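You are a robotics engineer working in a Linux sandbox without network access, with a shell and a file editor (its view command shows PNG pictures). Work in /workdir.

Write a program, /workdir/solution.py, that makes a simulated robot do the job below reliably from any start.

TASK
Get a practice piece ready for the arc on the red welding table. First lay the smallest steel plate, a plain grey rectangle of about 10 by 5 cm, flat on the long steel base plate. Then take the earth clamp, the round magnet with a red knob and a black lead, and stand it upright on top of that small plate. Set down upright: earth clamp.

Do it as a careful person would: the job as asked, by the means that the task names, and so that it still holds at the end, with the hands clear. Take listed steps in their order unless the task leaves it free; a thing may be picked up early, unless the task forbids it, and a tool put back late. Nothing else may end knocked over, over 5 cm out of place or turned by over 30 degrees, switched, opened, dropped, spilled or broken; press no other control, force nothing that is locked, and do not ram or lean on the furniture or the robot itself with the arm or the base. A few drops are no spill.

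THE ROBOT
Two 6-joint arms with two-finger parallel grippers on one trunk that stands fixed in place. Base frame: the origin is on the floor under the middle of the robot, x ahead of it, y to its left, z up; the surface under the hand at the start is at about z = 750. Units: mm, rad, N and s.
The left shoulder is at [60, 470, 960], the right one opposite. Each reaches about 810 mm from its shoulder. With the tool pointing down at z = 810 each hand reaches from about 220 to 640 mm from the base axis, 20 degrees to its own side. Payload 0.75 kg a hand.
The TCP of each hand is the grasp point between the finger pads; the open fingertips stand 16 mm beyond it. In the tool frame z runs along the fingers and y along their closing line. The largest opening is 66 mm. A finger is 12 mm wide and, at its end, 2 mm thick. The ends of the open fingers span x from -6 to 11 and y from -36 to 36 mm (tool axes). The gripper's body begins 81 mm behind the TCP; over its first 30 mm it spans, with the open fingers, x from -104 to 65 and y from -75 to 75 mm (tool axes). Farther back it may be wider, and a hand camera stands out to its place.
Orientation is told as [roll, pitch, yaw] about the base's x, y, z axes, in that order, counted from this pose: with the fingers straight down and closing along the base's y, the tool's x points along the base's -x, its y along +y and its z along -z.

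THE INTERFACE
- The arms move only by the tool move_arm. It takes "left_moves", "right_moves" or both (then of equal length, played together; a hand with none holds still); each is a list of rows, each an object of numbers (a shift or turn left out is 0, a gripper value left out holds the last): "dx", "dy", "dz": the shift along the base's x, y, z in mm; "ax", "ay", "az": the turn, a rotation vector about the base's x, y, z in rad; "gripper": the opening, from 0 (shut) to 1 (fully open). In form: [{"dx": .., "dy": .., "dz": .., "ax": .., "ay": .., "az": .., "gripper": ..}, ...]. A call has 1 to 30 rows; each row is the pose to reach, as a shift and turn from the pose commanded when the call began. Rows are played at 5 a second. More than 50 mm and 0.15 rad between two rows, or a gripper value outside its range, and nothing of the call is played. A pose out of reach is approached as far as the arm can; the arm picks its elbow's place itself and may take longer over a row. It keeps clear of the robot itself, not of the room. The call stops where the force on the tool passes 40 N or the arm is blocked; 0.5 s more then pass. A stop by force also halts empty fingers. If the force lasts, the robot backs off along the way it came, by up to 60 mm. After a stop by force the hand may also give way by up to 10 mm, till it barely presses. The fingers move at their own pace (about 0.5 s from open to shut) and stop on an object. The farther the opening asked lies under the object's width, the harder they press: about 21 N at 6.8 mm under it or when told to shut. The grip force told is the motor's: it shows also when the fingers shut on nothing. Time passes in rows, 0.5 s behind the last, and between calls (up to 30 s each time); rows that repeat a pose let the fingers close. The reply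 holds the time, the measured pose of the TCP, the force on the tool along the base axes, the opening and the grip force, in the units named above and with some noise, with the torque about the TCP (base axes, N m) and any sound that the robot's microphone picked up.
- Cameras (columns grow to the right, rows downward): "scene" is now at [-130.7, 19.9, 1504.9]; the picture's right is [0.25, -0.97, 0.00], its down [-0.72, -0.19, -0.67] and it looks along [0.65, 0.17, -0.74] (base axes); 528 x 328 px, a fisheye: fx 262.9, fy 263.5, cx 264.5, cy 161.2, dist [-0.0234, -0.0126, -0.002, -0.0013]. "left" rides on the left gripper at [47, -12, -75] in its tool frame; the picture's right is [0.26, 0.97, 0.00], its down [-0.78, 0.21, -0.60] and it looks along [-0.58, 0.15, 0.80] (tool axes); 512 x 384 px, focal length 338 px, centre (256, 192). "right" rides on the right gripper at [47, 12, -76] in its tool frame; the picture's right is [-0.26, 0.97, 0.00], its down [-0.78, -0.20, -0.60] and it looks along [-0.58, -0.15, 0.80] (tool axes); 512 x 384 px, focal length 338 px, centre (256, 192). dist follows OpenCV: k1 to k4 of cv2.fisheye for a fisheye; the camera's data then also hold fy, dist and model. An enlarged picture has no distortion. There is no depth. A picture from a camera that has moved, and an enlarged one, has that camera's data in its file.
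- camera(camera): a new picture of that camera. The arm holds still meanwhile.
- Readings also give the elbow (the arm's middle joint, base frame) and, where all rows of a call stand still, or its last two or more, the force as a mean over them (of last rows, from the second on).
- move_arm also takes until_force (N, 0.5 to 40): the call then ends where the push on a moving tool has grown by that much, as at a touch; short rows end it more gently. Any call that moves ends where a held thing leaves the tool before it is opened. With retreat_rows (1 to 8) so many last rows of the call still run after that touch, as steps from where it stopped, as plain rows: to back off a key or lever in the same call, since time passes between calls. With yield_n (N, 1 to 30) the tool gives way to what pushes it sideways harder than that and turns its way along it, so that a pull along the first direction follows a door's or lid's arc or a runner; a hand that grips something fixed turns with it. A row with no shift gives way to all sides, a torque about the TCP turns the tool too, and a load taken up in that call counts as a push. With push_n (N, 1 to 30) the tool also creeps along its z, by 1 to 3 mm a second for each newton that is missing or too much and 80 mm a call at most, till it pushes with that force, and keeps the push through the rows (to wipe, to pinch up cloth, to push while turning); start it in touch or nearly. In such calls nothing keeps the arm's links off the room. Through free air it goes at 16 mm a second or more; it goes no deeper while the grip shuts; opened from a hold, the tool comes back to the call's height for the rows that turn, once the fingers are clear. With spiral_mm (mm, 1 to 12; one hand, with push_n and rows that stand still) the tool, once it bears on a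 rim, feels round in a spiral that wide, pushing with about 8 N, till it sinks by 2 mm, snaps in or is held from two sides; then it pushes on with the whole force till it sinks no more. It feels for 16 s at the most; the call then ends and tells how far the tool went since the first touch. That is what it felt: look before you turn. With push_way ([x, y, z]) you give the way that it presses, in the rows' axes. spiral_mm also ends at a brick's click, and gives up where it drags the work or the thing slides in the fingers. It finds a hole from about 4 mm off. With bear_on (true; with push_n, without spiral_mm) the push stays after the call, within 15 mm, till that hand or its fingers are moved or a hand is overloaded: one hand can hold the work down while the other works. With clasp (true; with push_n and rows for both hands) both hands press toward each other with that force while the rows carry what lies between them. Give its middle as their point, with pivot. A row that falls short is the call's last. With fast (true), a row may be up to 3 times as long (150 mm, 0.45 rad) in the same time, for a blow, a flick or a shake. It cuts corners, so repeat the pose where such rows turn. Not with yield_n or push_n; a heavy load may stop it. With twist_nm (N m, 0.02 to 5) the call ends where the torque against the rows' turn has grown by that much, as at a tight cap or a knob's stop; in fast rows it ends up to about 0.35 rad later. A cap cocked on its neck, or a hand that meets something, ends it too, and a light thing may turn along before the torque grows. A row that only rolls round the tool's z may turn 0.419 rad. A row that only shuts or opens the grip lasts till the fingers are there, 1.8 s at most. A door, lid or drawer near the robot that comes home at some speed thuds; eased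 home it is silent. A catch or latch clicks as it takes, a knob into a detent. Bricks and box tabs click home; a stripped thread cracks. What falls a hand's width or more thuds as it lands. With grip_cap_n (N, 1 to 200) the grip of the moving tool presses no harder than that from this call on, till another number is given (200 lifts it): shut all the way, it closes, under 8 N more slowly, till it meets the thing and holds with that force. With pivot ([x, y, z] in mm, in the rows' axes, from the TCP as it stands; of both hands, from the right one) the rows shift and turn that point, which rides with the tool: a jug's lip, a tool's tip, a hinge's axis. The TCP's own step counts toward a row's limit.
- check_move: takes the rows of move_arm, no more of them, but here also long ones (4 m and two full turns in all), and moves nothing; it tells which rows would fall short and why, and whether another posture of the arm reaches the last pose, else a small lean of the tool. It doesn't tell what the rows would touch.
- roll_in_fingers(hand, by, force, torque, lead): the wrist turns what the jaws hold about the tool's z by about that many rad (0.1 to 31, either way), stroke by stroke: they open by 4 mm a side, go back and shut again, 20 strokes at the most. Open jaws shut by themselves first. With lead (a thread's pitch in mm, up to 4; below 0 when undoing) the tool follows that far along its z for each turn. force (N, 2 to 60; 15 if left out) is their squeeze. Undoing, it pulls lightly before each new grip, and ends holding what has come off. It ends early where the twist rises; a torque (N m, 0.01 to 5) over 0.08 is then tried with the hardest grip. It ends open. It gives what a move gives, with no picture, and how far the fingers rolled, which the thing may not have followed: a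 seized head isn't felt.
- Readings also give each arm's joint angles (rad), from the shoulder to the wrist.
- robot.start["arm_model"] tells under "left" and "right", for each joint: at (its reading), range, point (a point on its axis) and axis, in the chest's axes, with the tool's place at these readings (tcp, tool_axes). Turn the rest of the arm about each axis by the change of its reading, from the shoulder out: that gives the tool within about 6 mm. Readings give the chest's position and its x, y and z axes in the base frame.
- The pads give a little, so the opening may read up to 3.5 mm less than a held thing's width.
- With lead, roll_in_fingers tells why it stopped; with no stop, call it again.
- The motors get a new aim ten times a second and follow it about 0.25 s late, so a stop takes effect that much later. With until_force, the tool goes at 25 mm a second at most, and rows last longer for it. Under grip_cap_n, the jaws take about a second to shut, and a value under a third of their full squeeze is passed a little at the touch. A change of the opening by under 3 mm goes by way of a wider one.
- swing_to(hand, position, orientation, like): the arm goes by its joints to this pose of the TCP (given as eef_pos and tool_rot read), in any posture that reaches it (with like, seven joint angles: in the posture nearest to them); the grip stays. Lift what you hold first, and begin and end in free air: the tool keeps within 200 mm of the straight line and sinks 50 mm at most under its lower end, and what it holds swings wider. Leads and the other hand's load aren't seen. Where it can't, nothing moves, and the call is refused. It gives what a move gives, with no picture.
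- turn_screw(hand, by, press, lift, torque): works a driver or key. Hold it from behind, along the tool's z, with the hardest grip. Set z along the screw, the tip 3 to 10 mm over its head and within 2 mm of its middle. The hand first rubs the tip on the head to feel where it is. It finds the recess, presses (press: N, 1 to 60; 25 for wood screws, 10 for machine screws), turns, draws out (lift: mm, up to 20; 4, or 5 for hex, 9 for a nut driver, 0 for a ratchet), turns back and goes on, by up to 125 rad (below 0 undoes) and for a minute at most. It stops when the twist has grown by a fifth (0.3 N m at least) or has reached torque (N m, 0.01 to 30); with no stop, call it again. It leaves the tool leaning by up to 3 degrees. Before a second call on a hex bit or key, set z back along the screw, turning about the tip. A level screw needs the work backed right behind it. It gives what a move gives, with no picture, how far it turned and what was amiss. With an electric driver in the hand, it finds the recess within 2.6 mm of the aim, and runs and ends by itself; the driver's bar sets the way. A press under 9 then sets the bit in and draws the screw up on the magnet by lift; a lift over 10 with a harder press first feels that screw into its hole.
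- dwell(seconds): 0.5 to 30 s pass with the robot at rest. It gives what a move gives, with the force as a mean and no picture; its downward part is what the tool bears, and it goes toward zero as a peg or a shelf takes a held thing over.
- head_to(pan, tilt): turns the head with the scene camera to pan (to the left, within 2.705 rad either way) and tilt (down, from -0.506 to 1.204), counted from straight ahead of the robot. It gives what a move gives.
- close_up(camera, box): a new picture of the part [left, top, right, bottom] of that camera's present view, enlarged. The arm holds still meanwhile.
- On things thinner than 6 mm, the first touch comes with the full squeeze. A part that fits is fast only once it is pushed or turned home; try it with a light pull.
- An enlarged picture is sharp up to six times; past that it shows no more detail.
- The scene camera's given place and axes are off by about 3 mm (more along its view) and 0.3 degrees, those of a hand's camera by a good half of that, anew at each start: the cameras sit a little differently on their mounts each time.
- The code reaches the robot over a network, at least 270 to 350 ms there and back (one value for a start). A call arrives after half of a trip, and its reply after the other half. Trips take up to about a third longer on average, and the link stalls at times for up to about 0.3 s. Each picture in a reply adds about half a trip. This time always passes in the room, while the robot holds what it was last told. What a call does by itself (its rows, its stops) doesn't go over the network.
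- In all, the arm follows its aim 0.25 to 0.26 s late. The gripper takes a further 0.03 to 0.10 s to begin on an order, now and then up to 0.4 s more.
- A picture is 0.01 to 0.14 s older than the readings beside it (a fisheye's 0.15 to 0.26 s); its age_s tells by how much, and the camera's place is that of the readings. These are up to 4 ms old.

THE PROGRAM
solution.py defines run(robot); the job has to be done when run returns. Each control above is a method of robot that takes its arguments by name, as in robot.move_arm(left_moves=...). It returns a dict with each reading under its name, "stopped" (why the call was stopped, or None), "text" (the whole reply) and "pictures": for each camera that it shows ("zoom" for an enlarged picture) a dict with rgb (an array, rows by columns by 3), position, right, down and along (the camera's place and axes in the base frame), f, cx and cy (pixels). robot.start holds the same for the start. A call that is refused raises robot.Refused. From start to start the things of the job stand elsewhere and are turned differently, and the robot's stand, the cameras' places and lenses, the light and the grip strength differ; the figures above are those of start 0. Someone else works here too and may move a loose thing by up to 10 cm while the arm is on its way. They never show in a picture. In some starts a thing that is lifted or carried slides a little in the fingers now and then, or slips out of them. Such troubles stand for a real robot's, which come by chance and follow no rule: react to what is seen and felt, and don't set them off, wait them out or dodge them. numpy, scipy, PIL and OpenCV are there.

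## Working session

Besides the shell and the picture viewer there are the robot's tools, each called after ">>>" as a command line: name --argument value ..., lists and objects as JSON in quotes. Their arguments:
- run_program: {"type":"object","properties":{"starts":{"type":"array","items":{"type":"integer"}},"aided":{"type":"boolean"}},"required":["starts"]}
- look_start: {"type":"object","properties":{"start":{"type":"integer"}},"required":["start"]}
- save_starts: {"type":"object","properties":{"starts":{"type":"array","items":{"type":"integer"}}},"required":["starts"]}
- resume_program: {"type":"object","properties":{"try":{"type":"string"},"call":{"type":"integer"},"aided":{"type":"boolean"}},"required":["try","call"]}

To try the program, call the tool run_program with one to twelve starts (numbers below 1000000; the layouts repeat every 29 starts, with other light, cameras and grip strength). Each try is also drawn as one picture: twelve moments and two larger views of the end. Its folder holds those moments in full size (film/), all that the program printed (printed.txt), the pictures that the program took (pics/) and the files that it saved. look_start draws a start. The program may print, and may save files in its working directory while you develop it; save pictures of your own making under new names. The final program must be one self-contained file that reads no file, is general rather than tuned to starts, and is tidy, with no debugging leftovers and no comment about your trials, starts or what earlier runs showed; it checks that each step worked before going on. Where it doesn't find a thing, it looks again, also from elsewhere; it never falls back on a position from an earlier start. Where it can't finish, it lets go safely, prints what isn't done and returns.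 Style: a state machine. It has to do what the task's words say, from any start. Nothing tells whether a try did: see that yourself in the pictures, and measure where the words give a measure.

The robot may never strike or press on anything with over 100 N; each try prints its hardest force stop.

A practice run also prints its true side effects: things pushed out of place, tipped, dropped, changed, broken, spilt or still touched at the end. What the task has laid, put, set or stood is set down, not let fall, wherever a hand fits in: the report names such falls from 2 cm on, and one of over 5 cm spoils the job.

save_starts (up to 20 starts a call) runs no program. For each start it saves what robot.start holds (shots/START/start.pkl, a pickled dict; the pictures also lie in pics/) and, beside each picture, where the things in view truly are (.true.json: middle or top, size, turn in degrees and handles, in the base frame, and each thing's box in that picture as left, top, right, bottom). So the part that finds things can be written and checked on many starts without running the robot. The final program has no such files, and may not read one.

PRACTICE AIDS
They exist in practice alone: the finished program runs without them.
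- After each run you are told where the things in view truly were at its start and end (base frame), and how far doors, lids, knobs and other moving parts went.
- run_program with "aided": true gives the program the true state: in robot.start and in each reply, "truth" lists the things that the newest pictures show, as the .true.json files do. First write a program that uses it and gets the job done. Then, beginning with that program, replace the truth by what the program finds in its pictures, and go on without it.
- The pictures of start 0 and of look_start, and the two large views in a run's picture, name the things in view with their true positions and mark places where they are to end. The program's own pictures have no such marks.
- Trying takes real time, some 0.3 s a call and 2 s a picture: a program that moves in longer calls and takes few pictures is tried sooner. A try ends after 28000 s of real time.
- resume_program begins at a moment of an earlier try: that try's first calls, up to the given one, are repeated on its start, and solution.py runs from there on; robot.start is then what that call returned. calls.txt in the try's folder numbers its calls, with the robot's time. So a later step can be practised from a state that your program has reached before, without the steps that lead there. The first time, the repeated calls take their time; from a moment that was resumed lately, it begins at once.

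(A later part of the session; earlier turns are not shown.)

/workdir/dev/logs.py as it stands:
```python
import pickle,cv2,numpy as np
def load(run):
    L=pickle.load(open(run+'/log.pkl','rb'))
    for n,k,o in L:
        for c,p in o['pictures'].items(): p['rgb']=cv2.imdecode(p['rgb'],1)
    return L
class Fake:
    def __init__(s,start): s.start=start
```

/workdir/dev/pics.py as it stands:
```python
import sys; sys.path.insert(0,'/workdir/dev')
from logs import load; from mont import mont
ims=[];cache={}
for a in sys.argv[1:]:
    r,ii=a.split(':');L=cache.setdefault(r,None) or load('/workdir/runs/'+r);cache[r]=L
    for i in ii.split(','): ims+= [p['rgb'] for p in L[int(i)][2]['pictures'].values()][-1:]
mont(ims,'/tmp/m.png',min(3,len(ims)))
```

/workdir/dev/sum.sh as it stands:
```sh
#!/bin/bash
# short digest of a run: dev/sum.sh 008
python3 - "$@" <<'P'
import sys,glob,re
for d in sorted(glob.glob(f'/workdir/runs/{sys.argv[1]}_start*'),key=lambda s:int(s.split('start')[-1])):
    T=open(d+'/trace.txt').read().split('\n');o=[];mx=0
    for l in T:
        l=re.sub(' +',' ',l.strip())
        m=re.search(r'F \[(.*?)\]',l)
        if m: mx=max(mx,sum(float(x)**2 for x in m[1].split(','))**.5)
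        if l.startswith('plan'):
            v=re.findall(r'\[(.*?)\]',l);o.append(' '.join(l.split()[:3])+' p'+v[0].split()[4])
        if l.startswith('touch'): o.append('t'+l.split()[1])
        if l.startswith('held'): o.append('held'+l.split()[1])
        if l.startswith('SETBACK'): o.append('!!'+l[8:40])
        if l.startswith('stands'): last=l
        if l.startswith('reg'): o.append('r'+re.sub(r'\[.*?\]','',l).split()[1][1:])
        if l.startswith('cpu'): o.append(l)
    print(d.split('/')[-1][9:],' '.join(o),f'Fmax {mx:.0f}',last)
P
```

```bash
cd /workdir; dev/sum.sh 009 | cut -c1-330; echo; grep -vE 'sides|spot|parts' runs/009_start102/trace.txt | sed -n '/state lay_coupon/,$p' | cut -c1-130 | grep -vE '^#.*(close_up|camera)' | awk '/state reach_clamp/{f=1} /state carry_clamp/{f=0} !f' | head -72
```

```text
22 plan 10.26 left p0. r.7 r.54 r.6 t0.25 r.37 t-0.09 plan 2.46 left p-0.1 r.67 r.65 r.34 held0.62 r.44 held0.6 t2.19 cpu 18.02 Fmax 30 stands [-2.01 1.13 0. ] 768.13 3.1
23 plan 5.97 left p0. r.68 r.64 r.68 t-0.79 r.43 t-0.3 plan 0. left p0. r.67 r.63 r.54 held0.54 r.54 held0.57 t0.12 cpu 17.88 Fmax 29 stands [0.14 1.25 0. ] 764.93 3.32
24 plan 5.46 left p0. r.74 r.56 r.65 t-1.09 r.6 t-0.44 plan 0. left p0. r.69 r.61 r.56 held0.54 r.54 held0.56 t0.37 cpu 17.13 Fmax 26 stands [ 3.14 -1.43 0. ] 761.76 4.16
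25 plan 5.92 left p0. r.65 r.59 r.5 t1.86 r.28 t-0.25 plan 0. left p0. r.58 r.64 r.51 held0.54 r.53 held0.54 t0.42 cpu 17.94 Fmax 26 stands [ 1.32 -0.24 0. ] 764.26 3.43
26 plan 5.16 left p0. r.76 r.74 r.76 t-2.69 !!the left arm stopped in row 1 (l plan 5.16 left p0. r.73 r.71 t-2.91 r.64 t1.29 plan 0. left p0. r.67 r.64 r.6 held0.56 r.51 held0.56 t1.25 cpu 21.14 Fmax 29 stands [ 1.46 -0.45 0. ] 764.63 4.19
27 plan 16.58 left p-0.1 r.75 r.74 r.71 t2.04 r.53 t0.75 plan 5.18 left p-0.3 r.7 r.65 r.47 held0.51 r.6 held0.52 t-0.72 cpu 16.76 Fmax 31 stands [ 5.52 -6.73 0. ] 763.52 4.39
28 plan 15.84 left p-0.1 r.73 r.44 r.61 t-3.62 r.51 t-0.34 plan 4.45 left p-0.2 r.66 r.65 r.78 held0.72 r.77 held0.71 t2.07 cpu 17.85 Fmax 27 stands [ 1.9 -2.04 0. ] 765.28 6.69
102 plan 10.23 left p0. r.68 r.63 r.65 t-0.07 r.52 t0.04 plan 2.11 left p-0.1 r.58 r.65 r.22 held0.54 r.3 held0.51 t2.2 plan 23.85 left p-0.4 r.53 !!the small plate is no longer whe plan 23.86 left p-0.4 r.6 r.37 !!the small plate is no longer whe plan 23.86 left p-0.4 r.59 !!the small plate is no longer whe plan 23.85 left p-0.
213 plan 8.42 left p0. r.76 r.73 r.69 t-3.46 r.66 t-0.01 plan 3.01 left p-0.1 r.7 r.71 r.6 held0.56 r.62 held0.53 t-1.1 cpu 17.96 Fmax 30 stands [-1.65 0.29 0. ] 761.55 4.41
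324 plan 4.2 left p0. r.78 r.67 r.71 t-1.58 r.54 t-1.15 plan 0. left p0. r.71 r.65 r.57 held0.64 r.61 held0.64 t2.54 cpu 16.07 Fmax 21 stands [-1.87 1.62 0. ] 764.4 3.52
435 plan 5.15 left p0. r.68 r.7 r.75 t-2.96 !!the left arm stopped in row 7 (l plan 5.05 left p0. r.62 r.63 t-3.47 r.37 t0.03 plan 0. left p0. r.61 r.62 r.54 held0.6 r.53 held0.57 t-1.15 cpu 22.02 Fmax 23 stands [ 0.07 -1.73 0. ] 764.83 3.76
546 plan 5.46 left p0. r.75 r.57 r.67 t-3.51 r.47 t-0.49 plan 0. left p0. r.62 r.64 r.58 held0.54 r.56 held0.54 t0.66 cpu 17.6 Fmax 27 stands [ 1.28 -2.67 0. ] 759.85 3.24

    state lay_coupon
#37 t=63.6 l n=3 [544.59 192.98 786.08 0.01 -0. ] F [-24.4, 13.5, 0.9] w 50.2  
#38 t=64.8 l n=2 [544.9 193.07 786.11 0.01 -0. ] F [-14.5, 8.1, 1.6] w 50.2  
#39 t=66.0 l n=2 [544.81 193.07 784.8 0.01 -0. ] F [-23.3, 12.7, 0.8] w 50.2  
#40 t=67.2 l n=2 [545.35 193. 782.47 0.  0. ] F [-24.1, 14.8, 1.3] w 50.2  
#41 t=68.5 l n=2 [544.48 193.48 780.57 0.  0.01] F [10.5, -6.1, 0.1] w 50.2  
#42 t=69.7 l n=2 [544.48 193.19 779.66 0.  0.01] F [9.3, -5.5, 0.6] w 50.2  
#43 t=70.9 l n=2 [544.9 193. 778.54 0.  0. ] F [8.3, -4.3, 1.6] w 50.2  
#44 t=72.1 l n=2 [544.9 193. 778.14 0.  0. ] F [-5.2, 3.0, 2.4] w 50.2  
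#45 t=73.3 l n=2 [545.83 192.52 777.23 0. -0. ] F [5.2, -3.3, 3.4] w 50.2  
#46 t=74.5 l n=2 [545.04 192.81 774.81 0. -0. ] F [-5.0, 2.3, 2.6] w 50.2  
#47 t=75.7 l n=2 [546.27 192.04 774.09 -0. -0.01] F [8.7, -4.7, 6.7] w 50.2  
#48 t=76.9 l n=2 [546.47 192.05 773.99 -0. -0.01] F [10.7, -5.8, 10.9] w 50.2  
#49 t=78.1 l n=2 [546.48 192.05 773.98 -0. -0.01] F [7.5, -4.4, 14.2] w 50.2  
#50 t=79.3 l n=2 [546.48 192.05 773.98 -0. -0.01] F [5.1, -2.8, 10.2] w 50.2  
    touch 0.04 2.
    state let_go
#51 t=81.8 l n=4 [546.59 190.25 774.29 -0. -0.01] F [12.7, -8.5, 1.6] w 65.2  
#52 t=85.0 l n=12 [544.73 192.4 898.7 -0.  0.02] F [-1.7, 0.8, -9.5] w 65.6  
    state survey
#53 t=88.4 l n=13 [ 333.14 467.24 1023.12 -0.  -0.02] F [14.6, -1.5, 3.6] w 65.6  
    found slab([565.13 2.54 758. ] 90.1) slab([546.31 191.95 764. ] 0.2) clamp([349.95 3.56 822.17] [ 0.03 -0. 1. ])
    state choose
    stands [-190.86 -187.61 -0. ] 775.19 1.49
    state carry_clamp
    path [28. 28. 28. 28. 28. 28. 28. 28. 16. 16. 16. 16. 16. 16. 16. 16. 16. 16. 16.]
#65 t=108.8 l n=4 [347.67 6.31 830.14 -0.4 -0.08] F [-4.1, 7.1, -8.6] w 29.2  
#66 t=110.2 l n=3 [347.97 6.64 830.41 -0.4 -0.09] F [12.5, -19.7, -8.5] w 29.2  
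#67 t=111.6 l n=3 [347.96 5.76 838.25 -0.39 -0.1 ] F [16.4, -25.3, -6.6] w 29.2  
#68 t=113.8 l n=7 [397.01 68.02 842.36 -0.28 -0.09] F [14.5, -20.7, -7.8] w 29.6  
#69 t=116.5 l n=9 [459.26 140.47 829.29 -0.15 -0.11] F [16.3, -16.9, -8.4] w 29.6  
#70 t=118.7 l n=7 [516.08 207.42 838.27 -0.02 -0.12] F [-18.7, 10.5, -1.8] w 29.6  
    reg [-0.14 0.2 -0.04] [-2.54 -2.7 -1.19] 0.22 [-0.65 1.02 -2.35 1.83 2. -0.73]
    held 0.54 [ 1.64 -0.92 -1.34] [-0.2 -0.02 -0.98] [510.26 206.74 792.59]
#72 t=122.6 l n=5 [538.94 200.26 827.62 -0.02 -0.19] F [-17.8, 11.5, 0.8] w 29.6  
    state aim_clamp
    reg [-0.13 0.22 0.02] [-3.7 -3.45 -0.33] 0.3 [-0.65 1.02 -2.35 1.83 2. -0.73]
    held 0.51 [ 1.74 -1.99 -1.37] [-0.19 -0.05 -0.98] [537.02 200.71 781.71]
    under [0.49 0.49 0.49]
    coupon under clamp [ 3.83 11.6 0. ]
    state stand_clamp
#75 t=126.9 l n=4 [552.19 200.22 825.43 -0.02 -0.2 ] F [-22.6, 11.9, -1.6] w 29.6  
#76 t=128.2 l n=2 [552.17 203.6 823.73 -0.02 -0.19] F [-6.5, 4.0, 1.2] w 29.6  
#77 t=129.4 l n=2 [552.31 203.61 822.22 -0.02 -0.19] F [4.0, -2.7, 4.5] w 29.6  
#78 t=130.6 l n=2 [551.83 203.61 819.1 -0.02 -0.19] F [3.8, -1.4, 3.7] w 29.6  
#79 t=131.8 l n=2 [552.01 202.72 815.38 -0.02 -0.19] F [5.2, -3.2, 3.9] w 29.6  
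#80 t=133.1 l n=2 [551.93 202.52 813.97 -0.02 -0.19] F [2.2, -1.6, 3.1] w 29.6  
#81 t=134.5 l n=2 [551.75 202.62 812.65 -0.02 -0.19] F [-4.8, 1.1, 6.3] w 29.6  
#82 t=135.7 l n=2 [552.87 201.96 812.54 -0.02 -0.2 ] F [-1.7, -0.7, 9.2] w 29.6  
#83 t=136.9 l n=2 [553.61 201.59 812.12 -0.02 -0.2 ] F [-3.4, 1.0, 10.5] w 29.6  
#84 t=138.1 l n=2 [553.6 201.6 812.01 -0.02 -0.2 ] F [0.2, -0.9, 1.0] w 29.6  
    touch 2.2 2.
    state let_go
#85 t=140.3 l n=4 [553.91 201.31 811.91 -0.02 -0.2 ] F [11.4, -6.1, 1.0] w 65.4  
#86 t=142.9 l n=9 [533.49 204.91 909.68 -0.01 -0.18] F [-0.2, 2.3, -8.8] w 65.4  
    state survey
#87 t=146.2 l n=12 [ 333.07 463.78 1018.96 -0.  -0.03] F [14.8, -1.9, 3.1] w 65.4  
    under [0.16 0.16 0.17 0.18 0.6 0.6 0.64 0.64]
    found slab([565.15 2.88 758. ] 90.1) slab([550.27 204.43 764. ] 13.4) clamp([556.85 200.59 804.55] [0.06 0.02 1. ])
    state choose
    stands [-3.44 -6.04 0. ] 757.64 3.54
    state reach_coupon
    plan 23.85 left [545.13 199.1 775.66 0.23 -0.4 ] [538.8 82.84 775.66 0. -0.4 ]
#91 t=151.8 l n=11 [509.07 219.82 923.69 0.24 0.01] F [-17.3, 10.7, -2.0] w 65.4  
#92 t=153.6 l n=5 [509.61 192.47 870.69 0.23 -0.38] F [17.7, -13.7, -3.7] w 65.4  
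#93 t=155.1 l n=3 [511.32 190.68 879.74 0.23 -0.41] F [15.2, -12.2, -4.4] w 65.4  
    reg [-0.08 0.25 -0.3 ] [-4.04 -2.74 -2.03] 0.53 [-0.65 1.02 -2.35 1.83 2. -0.73]
    under [0.29 0.3 0.4 ]
    SETBACK the small plate is no longer where it was
    state recover
    state let_go
#95 t=158.3 l n=4 [506.88 187.84 878.22 0.23 -0.4 ] F [12.8, -11.1, -4.4] w 65.4  
```

```bash
cd /workdir; grep -vE 'sides|spot|parts' runs/009_start26/trace.txt | sed -n '/state reach_coupon/,/SETBACK/p' | head -32| cut -c1-130; echo; sed -n '/state carry_coupon/,/plan /p' runs/009_start435/trace.txt | grep -vE 'spot|parts'| head -30 | cut -c1-150
```

```text
    state reach_coupon
    plan 5.16 left [255.58 214.6 766. -0.2 0. ] [495.52 189.3 774.  0.  0. ]
#10 t=16.7 l n=10 [256.2 216.6 930.9 -0.46 -0.01] F [-8.5, 10.2, -0.9] w 66.0  
#11 camera left 
    reg [ 0.66 1.42 -4.57] [ 3.1 -2.88 -0.96] 0.76 [0. 0. 0. 0. 0. 0.]
#12 t=21.1 l n=5 [255.28 213.18 926.86 -0.21 0. ] F [10.7, -12.4, 0.1] w 66.0  
#13 t=23.2 l n=6 [221.7 222.42 875.16 -0.2 -0.01] F [2.0, -0.9, 7.5] w 66.0  
#14 camera left 
    reg [-0.14 0.09 -0.13] [0. 0.22 0.55] 0.74 [-0.55 1.64 -1.76 0.76 1.48 -5.45]
    under [0.77 0.77 0.77]
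    seen coupon [ 0.16 -0.42 0. ] 0.04
#15 t=27.6 l n=7 [253.79 214.25 796.06 -0.19 0. ] F [-7.8, 8.4, 5.1] w 66.0  
#16 camera left 
    reg [-0.08 0.01 -0.23] [-1.3 -1.91 1.64] 0.76 [-0.67 1.5 -1.72 0.95 1.51 -5.83]
    under [0.72 0.72 0.72]
    seen coupon [-0.65 0.41 0. ] 0.14
    state grip_coupon
#17 t=30.7 l n=4 [255.51 213.5 784.44 -0.19 -0. ] F [1.0, -4.0, 6.6] w 66.0  
#18 t=32.0 l n=2 [255.15 214.14 779.42 -0.19 -0. ] F [2.3, -3.8, 6.8] w 66.0  
#19 t=33.2 l n=2 [254.13 216.97 775.67 -0.2 0.01] F [-7.1, 8.2, 3.3] w 66.0  
#20 t=34.5 l n=2 [255.53 214.39 775.44 -0.19 0. ] F [-6.8, 8.2, 4.9] w 66.0  
#21 t=35.9 l n=2 [256.4 213.52 773.54 -0.19 -0.01] F [2.6, -3.8, 5.7] w 66.0  
#22 t=37.2 l n=2 [255.89 213.22 771.29 -0.2 -0.01] F [-0.4, -1.5, 4.8] w 66.0  
#23 t=38.5 l n=2 [255.27 215.19 768.56 -0.19 0. ] F [0.9, -0.7, 6.5] w 66.0  
#24 t=39.8 l n=2 [255.18 215.02 765.99 -0.19 0. ] F [-1.6, 0.6, 7.3] w 66.0  
#25 t=41.1 l n=2 [255.59 214.95 763.42 -0.19 0. ] F [-1.0, 0.3, 8.6] w 66.0  
#26 t=42.5 l n=2 [255.69 215.05 763.42 -0.19 0. ] F [-3.1, 2.6, 16.8] w 66.0  
#27 t=43.8 l n=2 [255.8 215.07 763.31 -0.19 0. ] F [-1.6, 2.0, 29.3] w 66.0  
#28 t=45.2 l n=2 [255.7 215.07 763.31 -0.19 0. ] F [-1.4, 1.1, 16.2] w 66.0  
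    touch -2.69 2.
#29 t=46.4 l n=4 [255.7 216.25 763.44 -0.19 0.01] F [-1.5, 2.6, -2.2] w 49.7 stopped in row 1 (left hand): the force on the tool p
    SETBACK the left arm stopped in row 1 (left hand): the force on the tool passed its limit at 40 N (the readings are from after

    state carry_coupon
    path [16. 16. 16. 16. 16. 16. 16. 16. 16. 16. 16.]
#32 t=51.2 l n=6 [343.81 149.53 776.05 -0.38 0.01] F [-1.4, 2.1, -11.7] w 49.8  
#33 t=52.9 l n=4 [346.34 147.07 786.97 -0.37 -0. ] F [-1.9, -0.2, -11.2] w 49.8  
#34 t=55.2 l n=7 [417.17 172.82 792.22 -0.19 -0.01] F [-14.3, 10.5, 1.0] w 49.8  
#35 t=57.6 l n=7 [484.44 202.77 787.3 0. -0. ] F [11.2, -5.6, -0.2] w 0.1 stopped in row 7 (left hand): the held thing left the tool; the commanded po
    SETBACK the left arm stopped in row 7 (left hand): the held thing left the tool; the commanded pose is now the measured one
    state recover
    state let_go
#36 t=59.7 l n=4 [482.73 202.41 785.2 -0. -0.01] F [12.0, -6.9, -0.4] w 65.9  
#37 t=62.8 l n=11 [484.3 200.9 914.82 0.  0. ] F [-2.3, 1.2, -9.7] w 65.9  
    state survey
#38 t=66.1 l n=12 [ 331.18 467.3 1015.49 0.  -0.01] F [12.4, 0.1, 2.7] w 65.9  
#39 close_up scene 
    sides [0.73 0.87 0.71 0.55]
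#40 close_up scene 
#41 close_up scene 
    sides [0.48 0.4 0.85 0.78]
    found slab([515.95 8.03 758. ] 90.1) slab([472.18 201.9 764. ] -1.6) clamp([297.84 8.43 825.55] [ 0.02 -0. 1. ])
    state choose
    stands [-160.89 -198.08 0. ] 778.56 0.96
    state reach_coupon
    plan 5.05 left [472.18 201.9 774. -0.03 0. ] [495.66 187.99 774.  0.  0. ]
    state carry_coupon
    path [16. 16. 16.]
#61 t=101.4 l n=5 [467.27 204.12 774.23 -0.02 0.02] F [9.8, -5.8, -9.8] w 49.6  
#62 t=103.1 l n=4 [470.06 201.5 785.46 -0.02 0.01] F [7.7, -5.3, -9.1] w 49.6  
#63 t=104.6 l n=3 [486.7 192.64 794.22 -0.01 -0.02] F [-18.8, 10.1, 0.0] w 49.6  
#64 camera left 
    reg [-0.02 0.06 -0.05] [0.54 0.69 0.15] 0.37 [ 3.22 0.02 1.17 -6.8 -3.19 1.09]
```

```bash
cd /workdir; python3 dev/pics.py 009_start102:56,71,73,74,88,89
```

```text
(no output)
```

View /tmp/m.png

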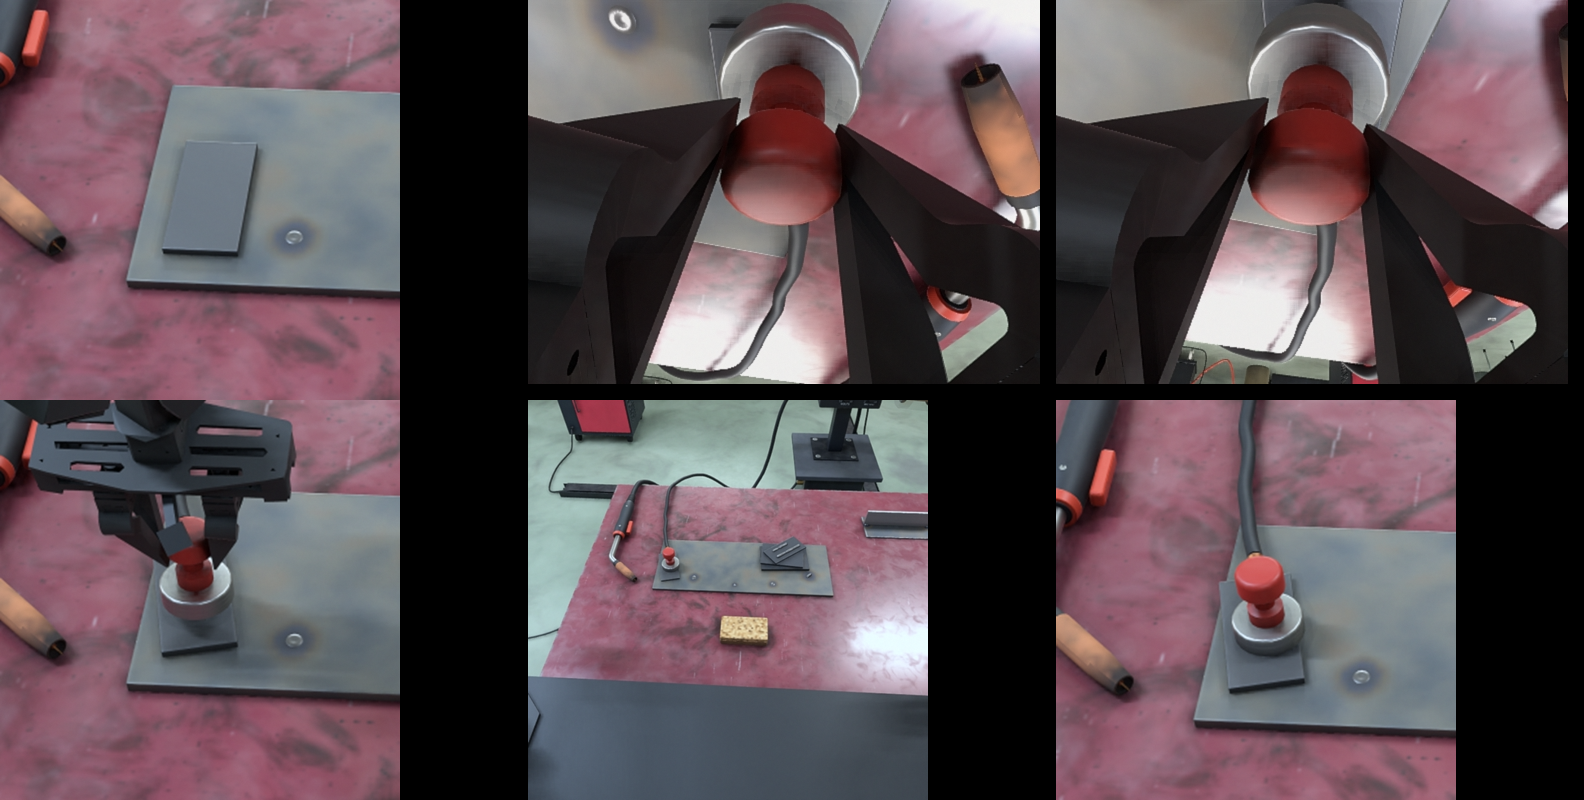

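```bash
cd /workdir; ls runs/009_start102/film runs/009_start23/film; python3 dev/pics.py 009_start102:54 008_start15:63,70 008_start10:74  009_start27:$(grep -n 'close_up' runs/009_start27/trace.txt | sed 's/.*#\([0-9]*\) .*/\1/' | tail -4 | head -2 | paste -sd,); grep -h 'coupon under' runs/00[789]*/trace.txt | tr -s ' ' | cut -c21- | paste -sd' '
```

```text
runs/009_start102/film:
00_0s.png
01_23s.png
02_40s.png
03_64s.png
04_88s.png
05_114s.png
06_137s.png
07_173s.png
08_217s.png
09_274s.png
10_326s.png
11_394s.png

runs/009_start23/film:
00_0s.png
01_10s.png
02_30s.png
03_40s.png
04_51s.png
05_64s.png
06_82s.png
07_94s.png
08_106s.png
09_119s.png
10_140s.png
11_153s.png
[ 0.09 -0.36 0. ] [0.01 0.47 0. ] [ 0.08 -0.01 0. ] [-0.01 0.38 0. ] [ 0.09 -0.09 0. ] [0.03 0.37 0. ] [-0. 0.07 0. ] [0.14 0.42 0. ] [ 0.11 -0.14 0. ] [0.05 0.11 0. ] [ 0.08 -0.21 0. ] [0.04 0.15 0. ] [0.13 0.1 0. ] [ 0.4 -0.15 0. ] [-0.05 1.13 0. ] [ 3.83 11.6 0. ] [ 0.07 -0.02 0. ] [-0.06 -0.13 0. ] [0.02 0.17 0. ] [0.2 0.4 0. ] [0.03 0.05 0. ] [ 0.26 -0.04 0. ] [0.05 1.11 0. ] [0.01 0.34 0. ] [-0.12 0.65 0. ] [0.07 0.23 0. ] [0.11 0.03 0. ]
```

View /workdir/runs/009_start23/film.png

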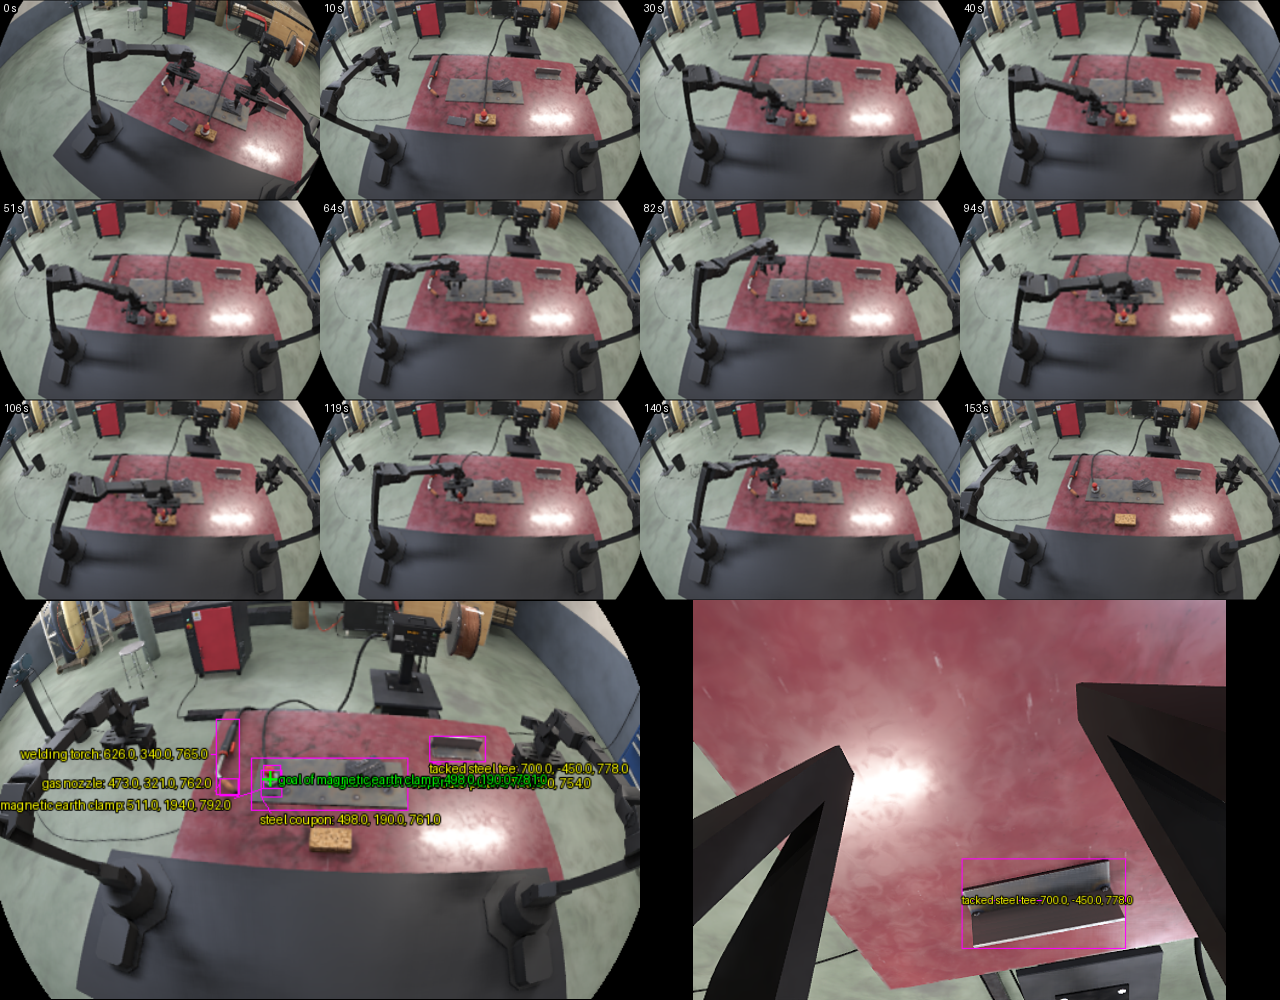

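```bash
cd /workdir; for s in 27 28; do sed -n '/state carry_clamp/,$p' runs/009_start$s/trace.txt | grep -vE 'sides|spot|parts|close_up|camera|under|state' | cut -c1-120 | tail -n +6 | grep -v 'n=1[0-9]'; done; python3 dev/pics.py 009_start28:$(grep 'camera left' runs/009_start28/trace.txt | tail -2 | sed 's/#\([0-9]*\) .*/\1/' | paste -sd,),91
```

```text
#69 t=109.4 l n=9 [460.4 97.34 828.3 -0.35 -0.3 ] F [16.7, -18.8, -8.7] w 29.2  
#70 t=111.6 l n=7 [518.91 164.59 832.3 -0.23 -0.31] F [-10.4, 6.6, -3.0] w 29.2  
    reg [-0.04 -0.04 -0.05] [ 1.26 -2.07 -0.65] 0.47 [-0.61 0.71 -1.64 0.13 4.04 -1.73]
    held 0.51 [ 1.21 0.25 -2.11] [-0.22 -0.04 -0.97] [522.93 163.89 786.5 ]
#72 t=115.2 l n=5 [544.06 147.73 835.97 -0.22 -0.24] F [-22.6, 15.4, -1.1] w 29.2  
    reg [ 0.1 -0.08 0.09] [ 1.5 -0.41 0.33] 0.6 [-0.52 1.13 -2.28 0.14 4.19 -1.71]
    held 0.52 [-3.46 0.71 2.09] [-0.36 -0.02 -0.93] [544. 148.91 788.44]
#75 t=119.2 l n=3 [543.01 152.76 811.87 -0.22 -0.32] F [22.5, -15.4, -8.9] w 29.2  
#76 t=120.4 l n=2 [542.81 152.9 812.16 -0.22 -0.33] F [13.8, -9.8, -8.3] w 29.2  
#77 t=121.6 l n=2 [543.36 152.4 811.79 -0.22 -0.33] F [18.2, -12.7, -8.1] w 29.2  
#78 t=122.8 l n=2 [543.42 152.21 812.17 -0.22 -0.34] F [16.7, -11.2, -7.0] w 29.2  
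#79 t=123.9 l n=2 [543.83 151.3 812.32 -0.22 -0.34] F [14.5, -10.3, -4.4] w 29.2  
#80 t=125.2 l n=2 [543.97 151.21 812.31 -0.22 -0.34] F [10.5, -8.0, -4.6] w 29.2  
#81 t=126.3 l n=2 [544.53 150.93 811.95 -0.22 -0.35] F [12.4, -7.8, -3.0] w 29.2  
#82 t=127.5 l n=2 [544.85 149.99 811.88 -0.22 -0.35] F [9.4, -7.4, -1.2] w 29.2  
#83 t=128.7 l n=2 [545.4 149.3 811.31 -0.22 -0.35] F [11.3, -8.7, -0.1] w 29.2  
#84 t=129.9 l n=2 [545.54 149.31 811.2 -0.22 -0.36] F [6.0, -4.6, 1.8] w 29.2  
#85 t=131.1 l n=2 [546.15 149.01 811.06 -0.22 -0.36] F [9.3, -7.3, 2.9] w 29.2  
#86 t=132.3 l n=2 [546.72 148.64 811.01 -0.22 -0.36] F [7.2, -5.4, 5.4] w 29.2  
#87 t=133.5 l n=2 [546.72 148.64 811.01 -0.22 -0.36] F [6.8, -4.7, -0.1] w 29.2  
    touch -0.72 2.
#88 t=135.3 l n=4 [546.08 148.59 810.82 -0.22 -0.36] F [3.6, -3.9, -0.2] w 65.8  
    found slab([568.36 -40.29 758. ] 90.0) slab([551. 143.23 764. ] 179.6) clamp([549.56 149.87 810.38] [ 0.08 -0. 1. ])
    stands [ 5.52 -6.73 0. ] 763.52 4.39
    cpu 16.76
#69 t=115.9 l n=8 [436.85 76.29 830.26 -0.6 -0.2 ] F [14.2, -17.5, -7.9] w 31.0  
#70 t=118.0 l n=6 [480.95 129.47 828.01 -0.5 -0.2 ] F [16.5, -16.0, -7.8] w 30.8  
#71 t=120.0 l n=6 [515.76 175.68 829.42 -0.42 -0.21] F [-7.6, 3.8, -3.8] w 30.7  
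    reg [-0.02 0.06 -0.1 ] [ 4.32 -1.15 -0.59] 0.78 [-1.75 -0.24 0.94 2.99 0.34 -2.74]
    held 0.72 [6.1 2.2 6.22] [-0.17 0.07 -0.98] [516.78 174.87 774.61]
#73 t=123.9 l n=5 [547.38 159.48 845.15 -0.42 -0.2 ] F [-20.1, 13.8, -1.2] w 30.7  
    reg [-0.02 0.03 -0. ] [ 0.44 -0.55 0.15] 0.77 [-1.94 0.61 -0.54 3.15 0.99 -3.12]
    held 0.71 [6. 2.42 6.94] [-0.18 0.07 -0.98] [543.91 159.62 790.43]
#76 t=128.3 l n=3 [553.41 156.22 836.91 -0.42 -0.19] F [-20.2, 14.8, -1.4] w 30.7  
#77 t=129.5 l n=2 [552.2 157.87 831.88 -0.42 -0.19] F [5.5, -3.1, 1.4] w 30.7  
#78 t=130.8 l n=2 [551.64 156.9 829.67 -0.42 -0.19] F [4.1, -3.3, 1.9] w 30.7  
#79 t=132.1 l n=2 [550.53 156.49 825.68 -0.42 -0.18] F [-18.8, 14.5, -1.7] w 30.7  
#80 t=133.3 l n=2 [552.11 154.79 825.85 -0.42 -0.19] F [-6.0, 3.7, 1.4] w 30.7  
#81 t=134.6 l n=2 [552.76 154.25 824.54 -0.42 -0.2 ] F [0.6, 0.5, 3.5] w 30.7  
#82 t=135.8 l n=2 [553.28 153.9 822.72 -0.42 -0.2 ] F [2.9, -1.3, 3.5] w 30.7  
#83 t=137.1 l n=2 [553.02 153.53 820.93 -0.42 -0.2 ] F [7.4, -6.0, 7.0] w 30.7  
#84 t=138.3 l n=2 [553.12 153.43 820.93 -0.42 -0.2 ] F [3.1, -1.3, 7.7] w 30.7  
#85 t=139.6 l n=2 [553.53 153.16 820.92 -0.42 -0.2 ] F [-6.6, 4.8, 8.7] w 30.7  
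#86 t=140.8 l n=2 [553.54 153.16 820.91 -0.42 -0.2 ] F [0.5, -0.2, 5.6] w 30.7  
    touch 2.07 2.
#87 t=142.7 l n=4 [553.33 153.25 820.72 -0.42 -0.2 ] F [-9.1, 6.9, 2.5] w 65.5  
#88 t=145.3 l n=9 [537.88 159.72 911.85 -0.41 -0.2 ] F [2.0, -0.7, -7.3] w 65.5  
    found slab([566.96 -33.59 758. ] 90.1) slab([548.28 156.34 764. ] 1.0) clamp([553.21 157.61 811.96] [0.09 0.08 0.99]
    stands [ 1.9 -2.04 0. ] 765.28 6.69
    cpu 17.85
```

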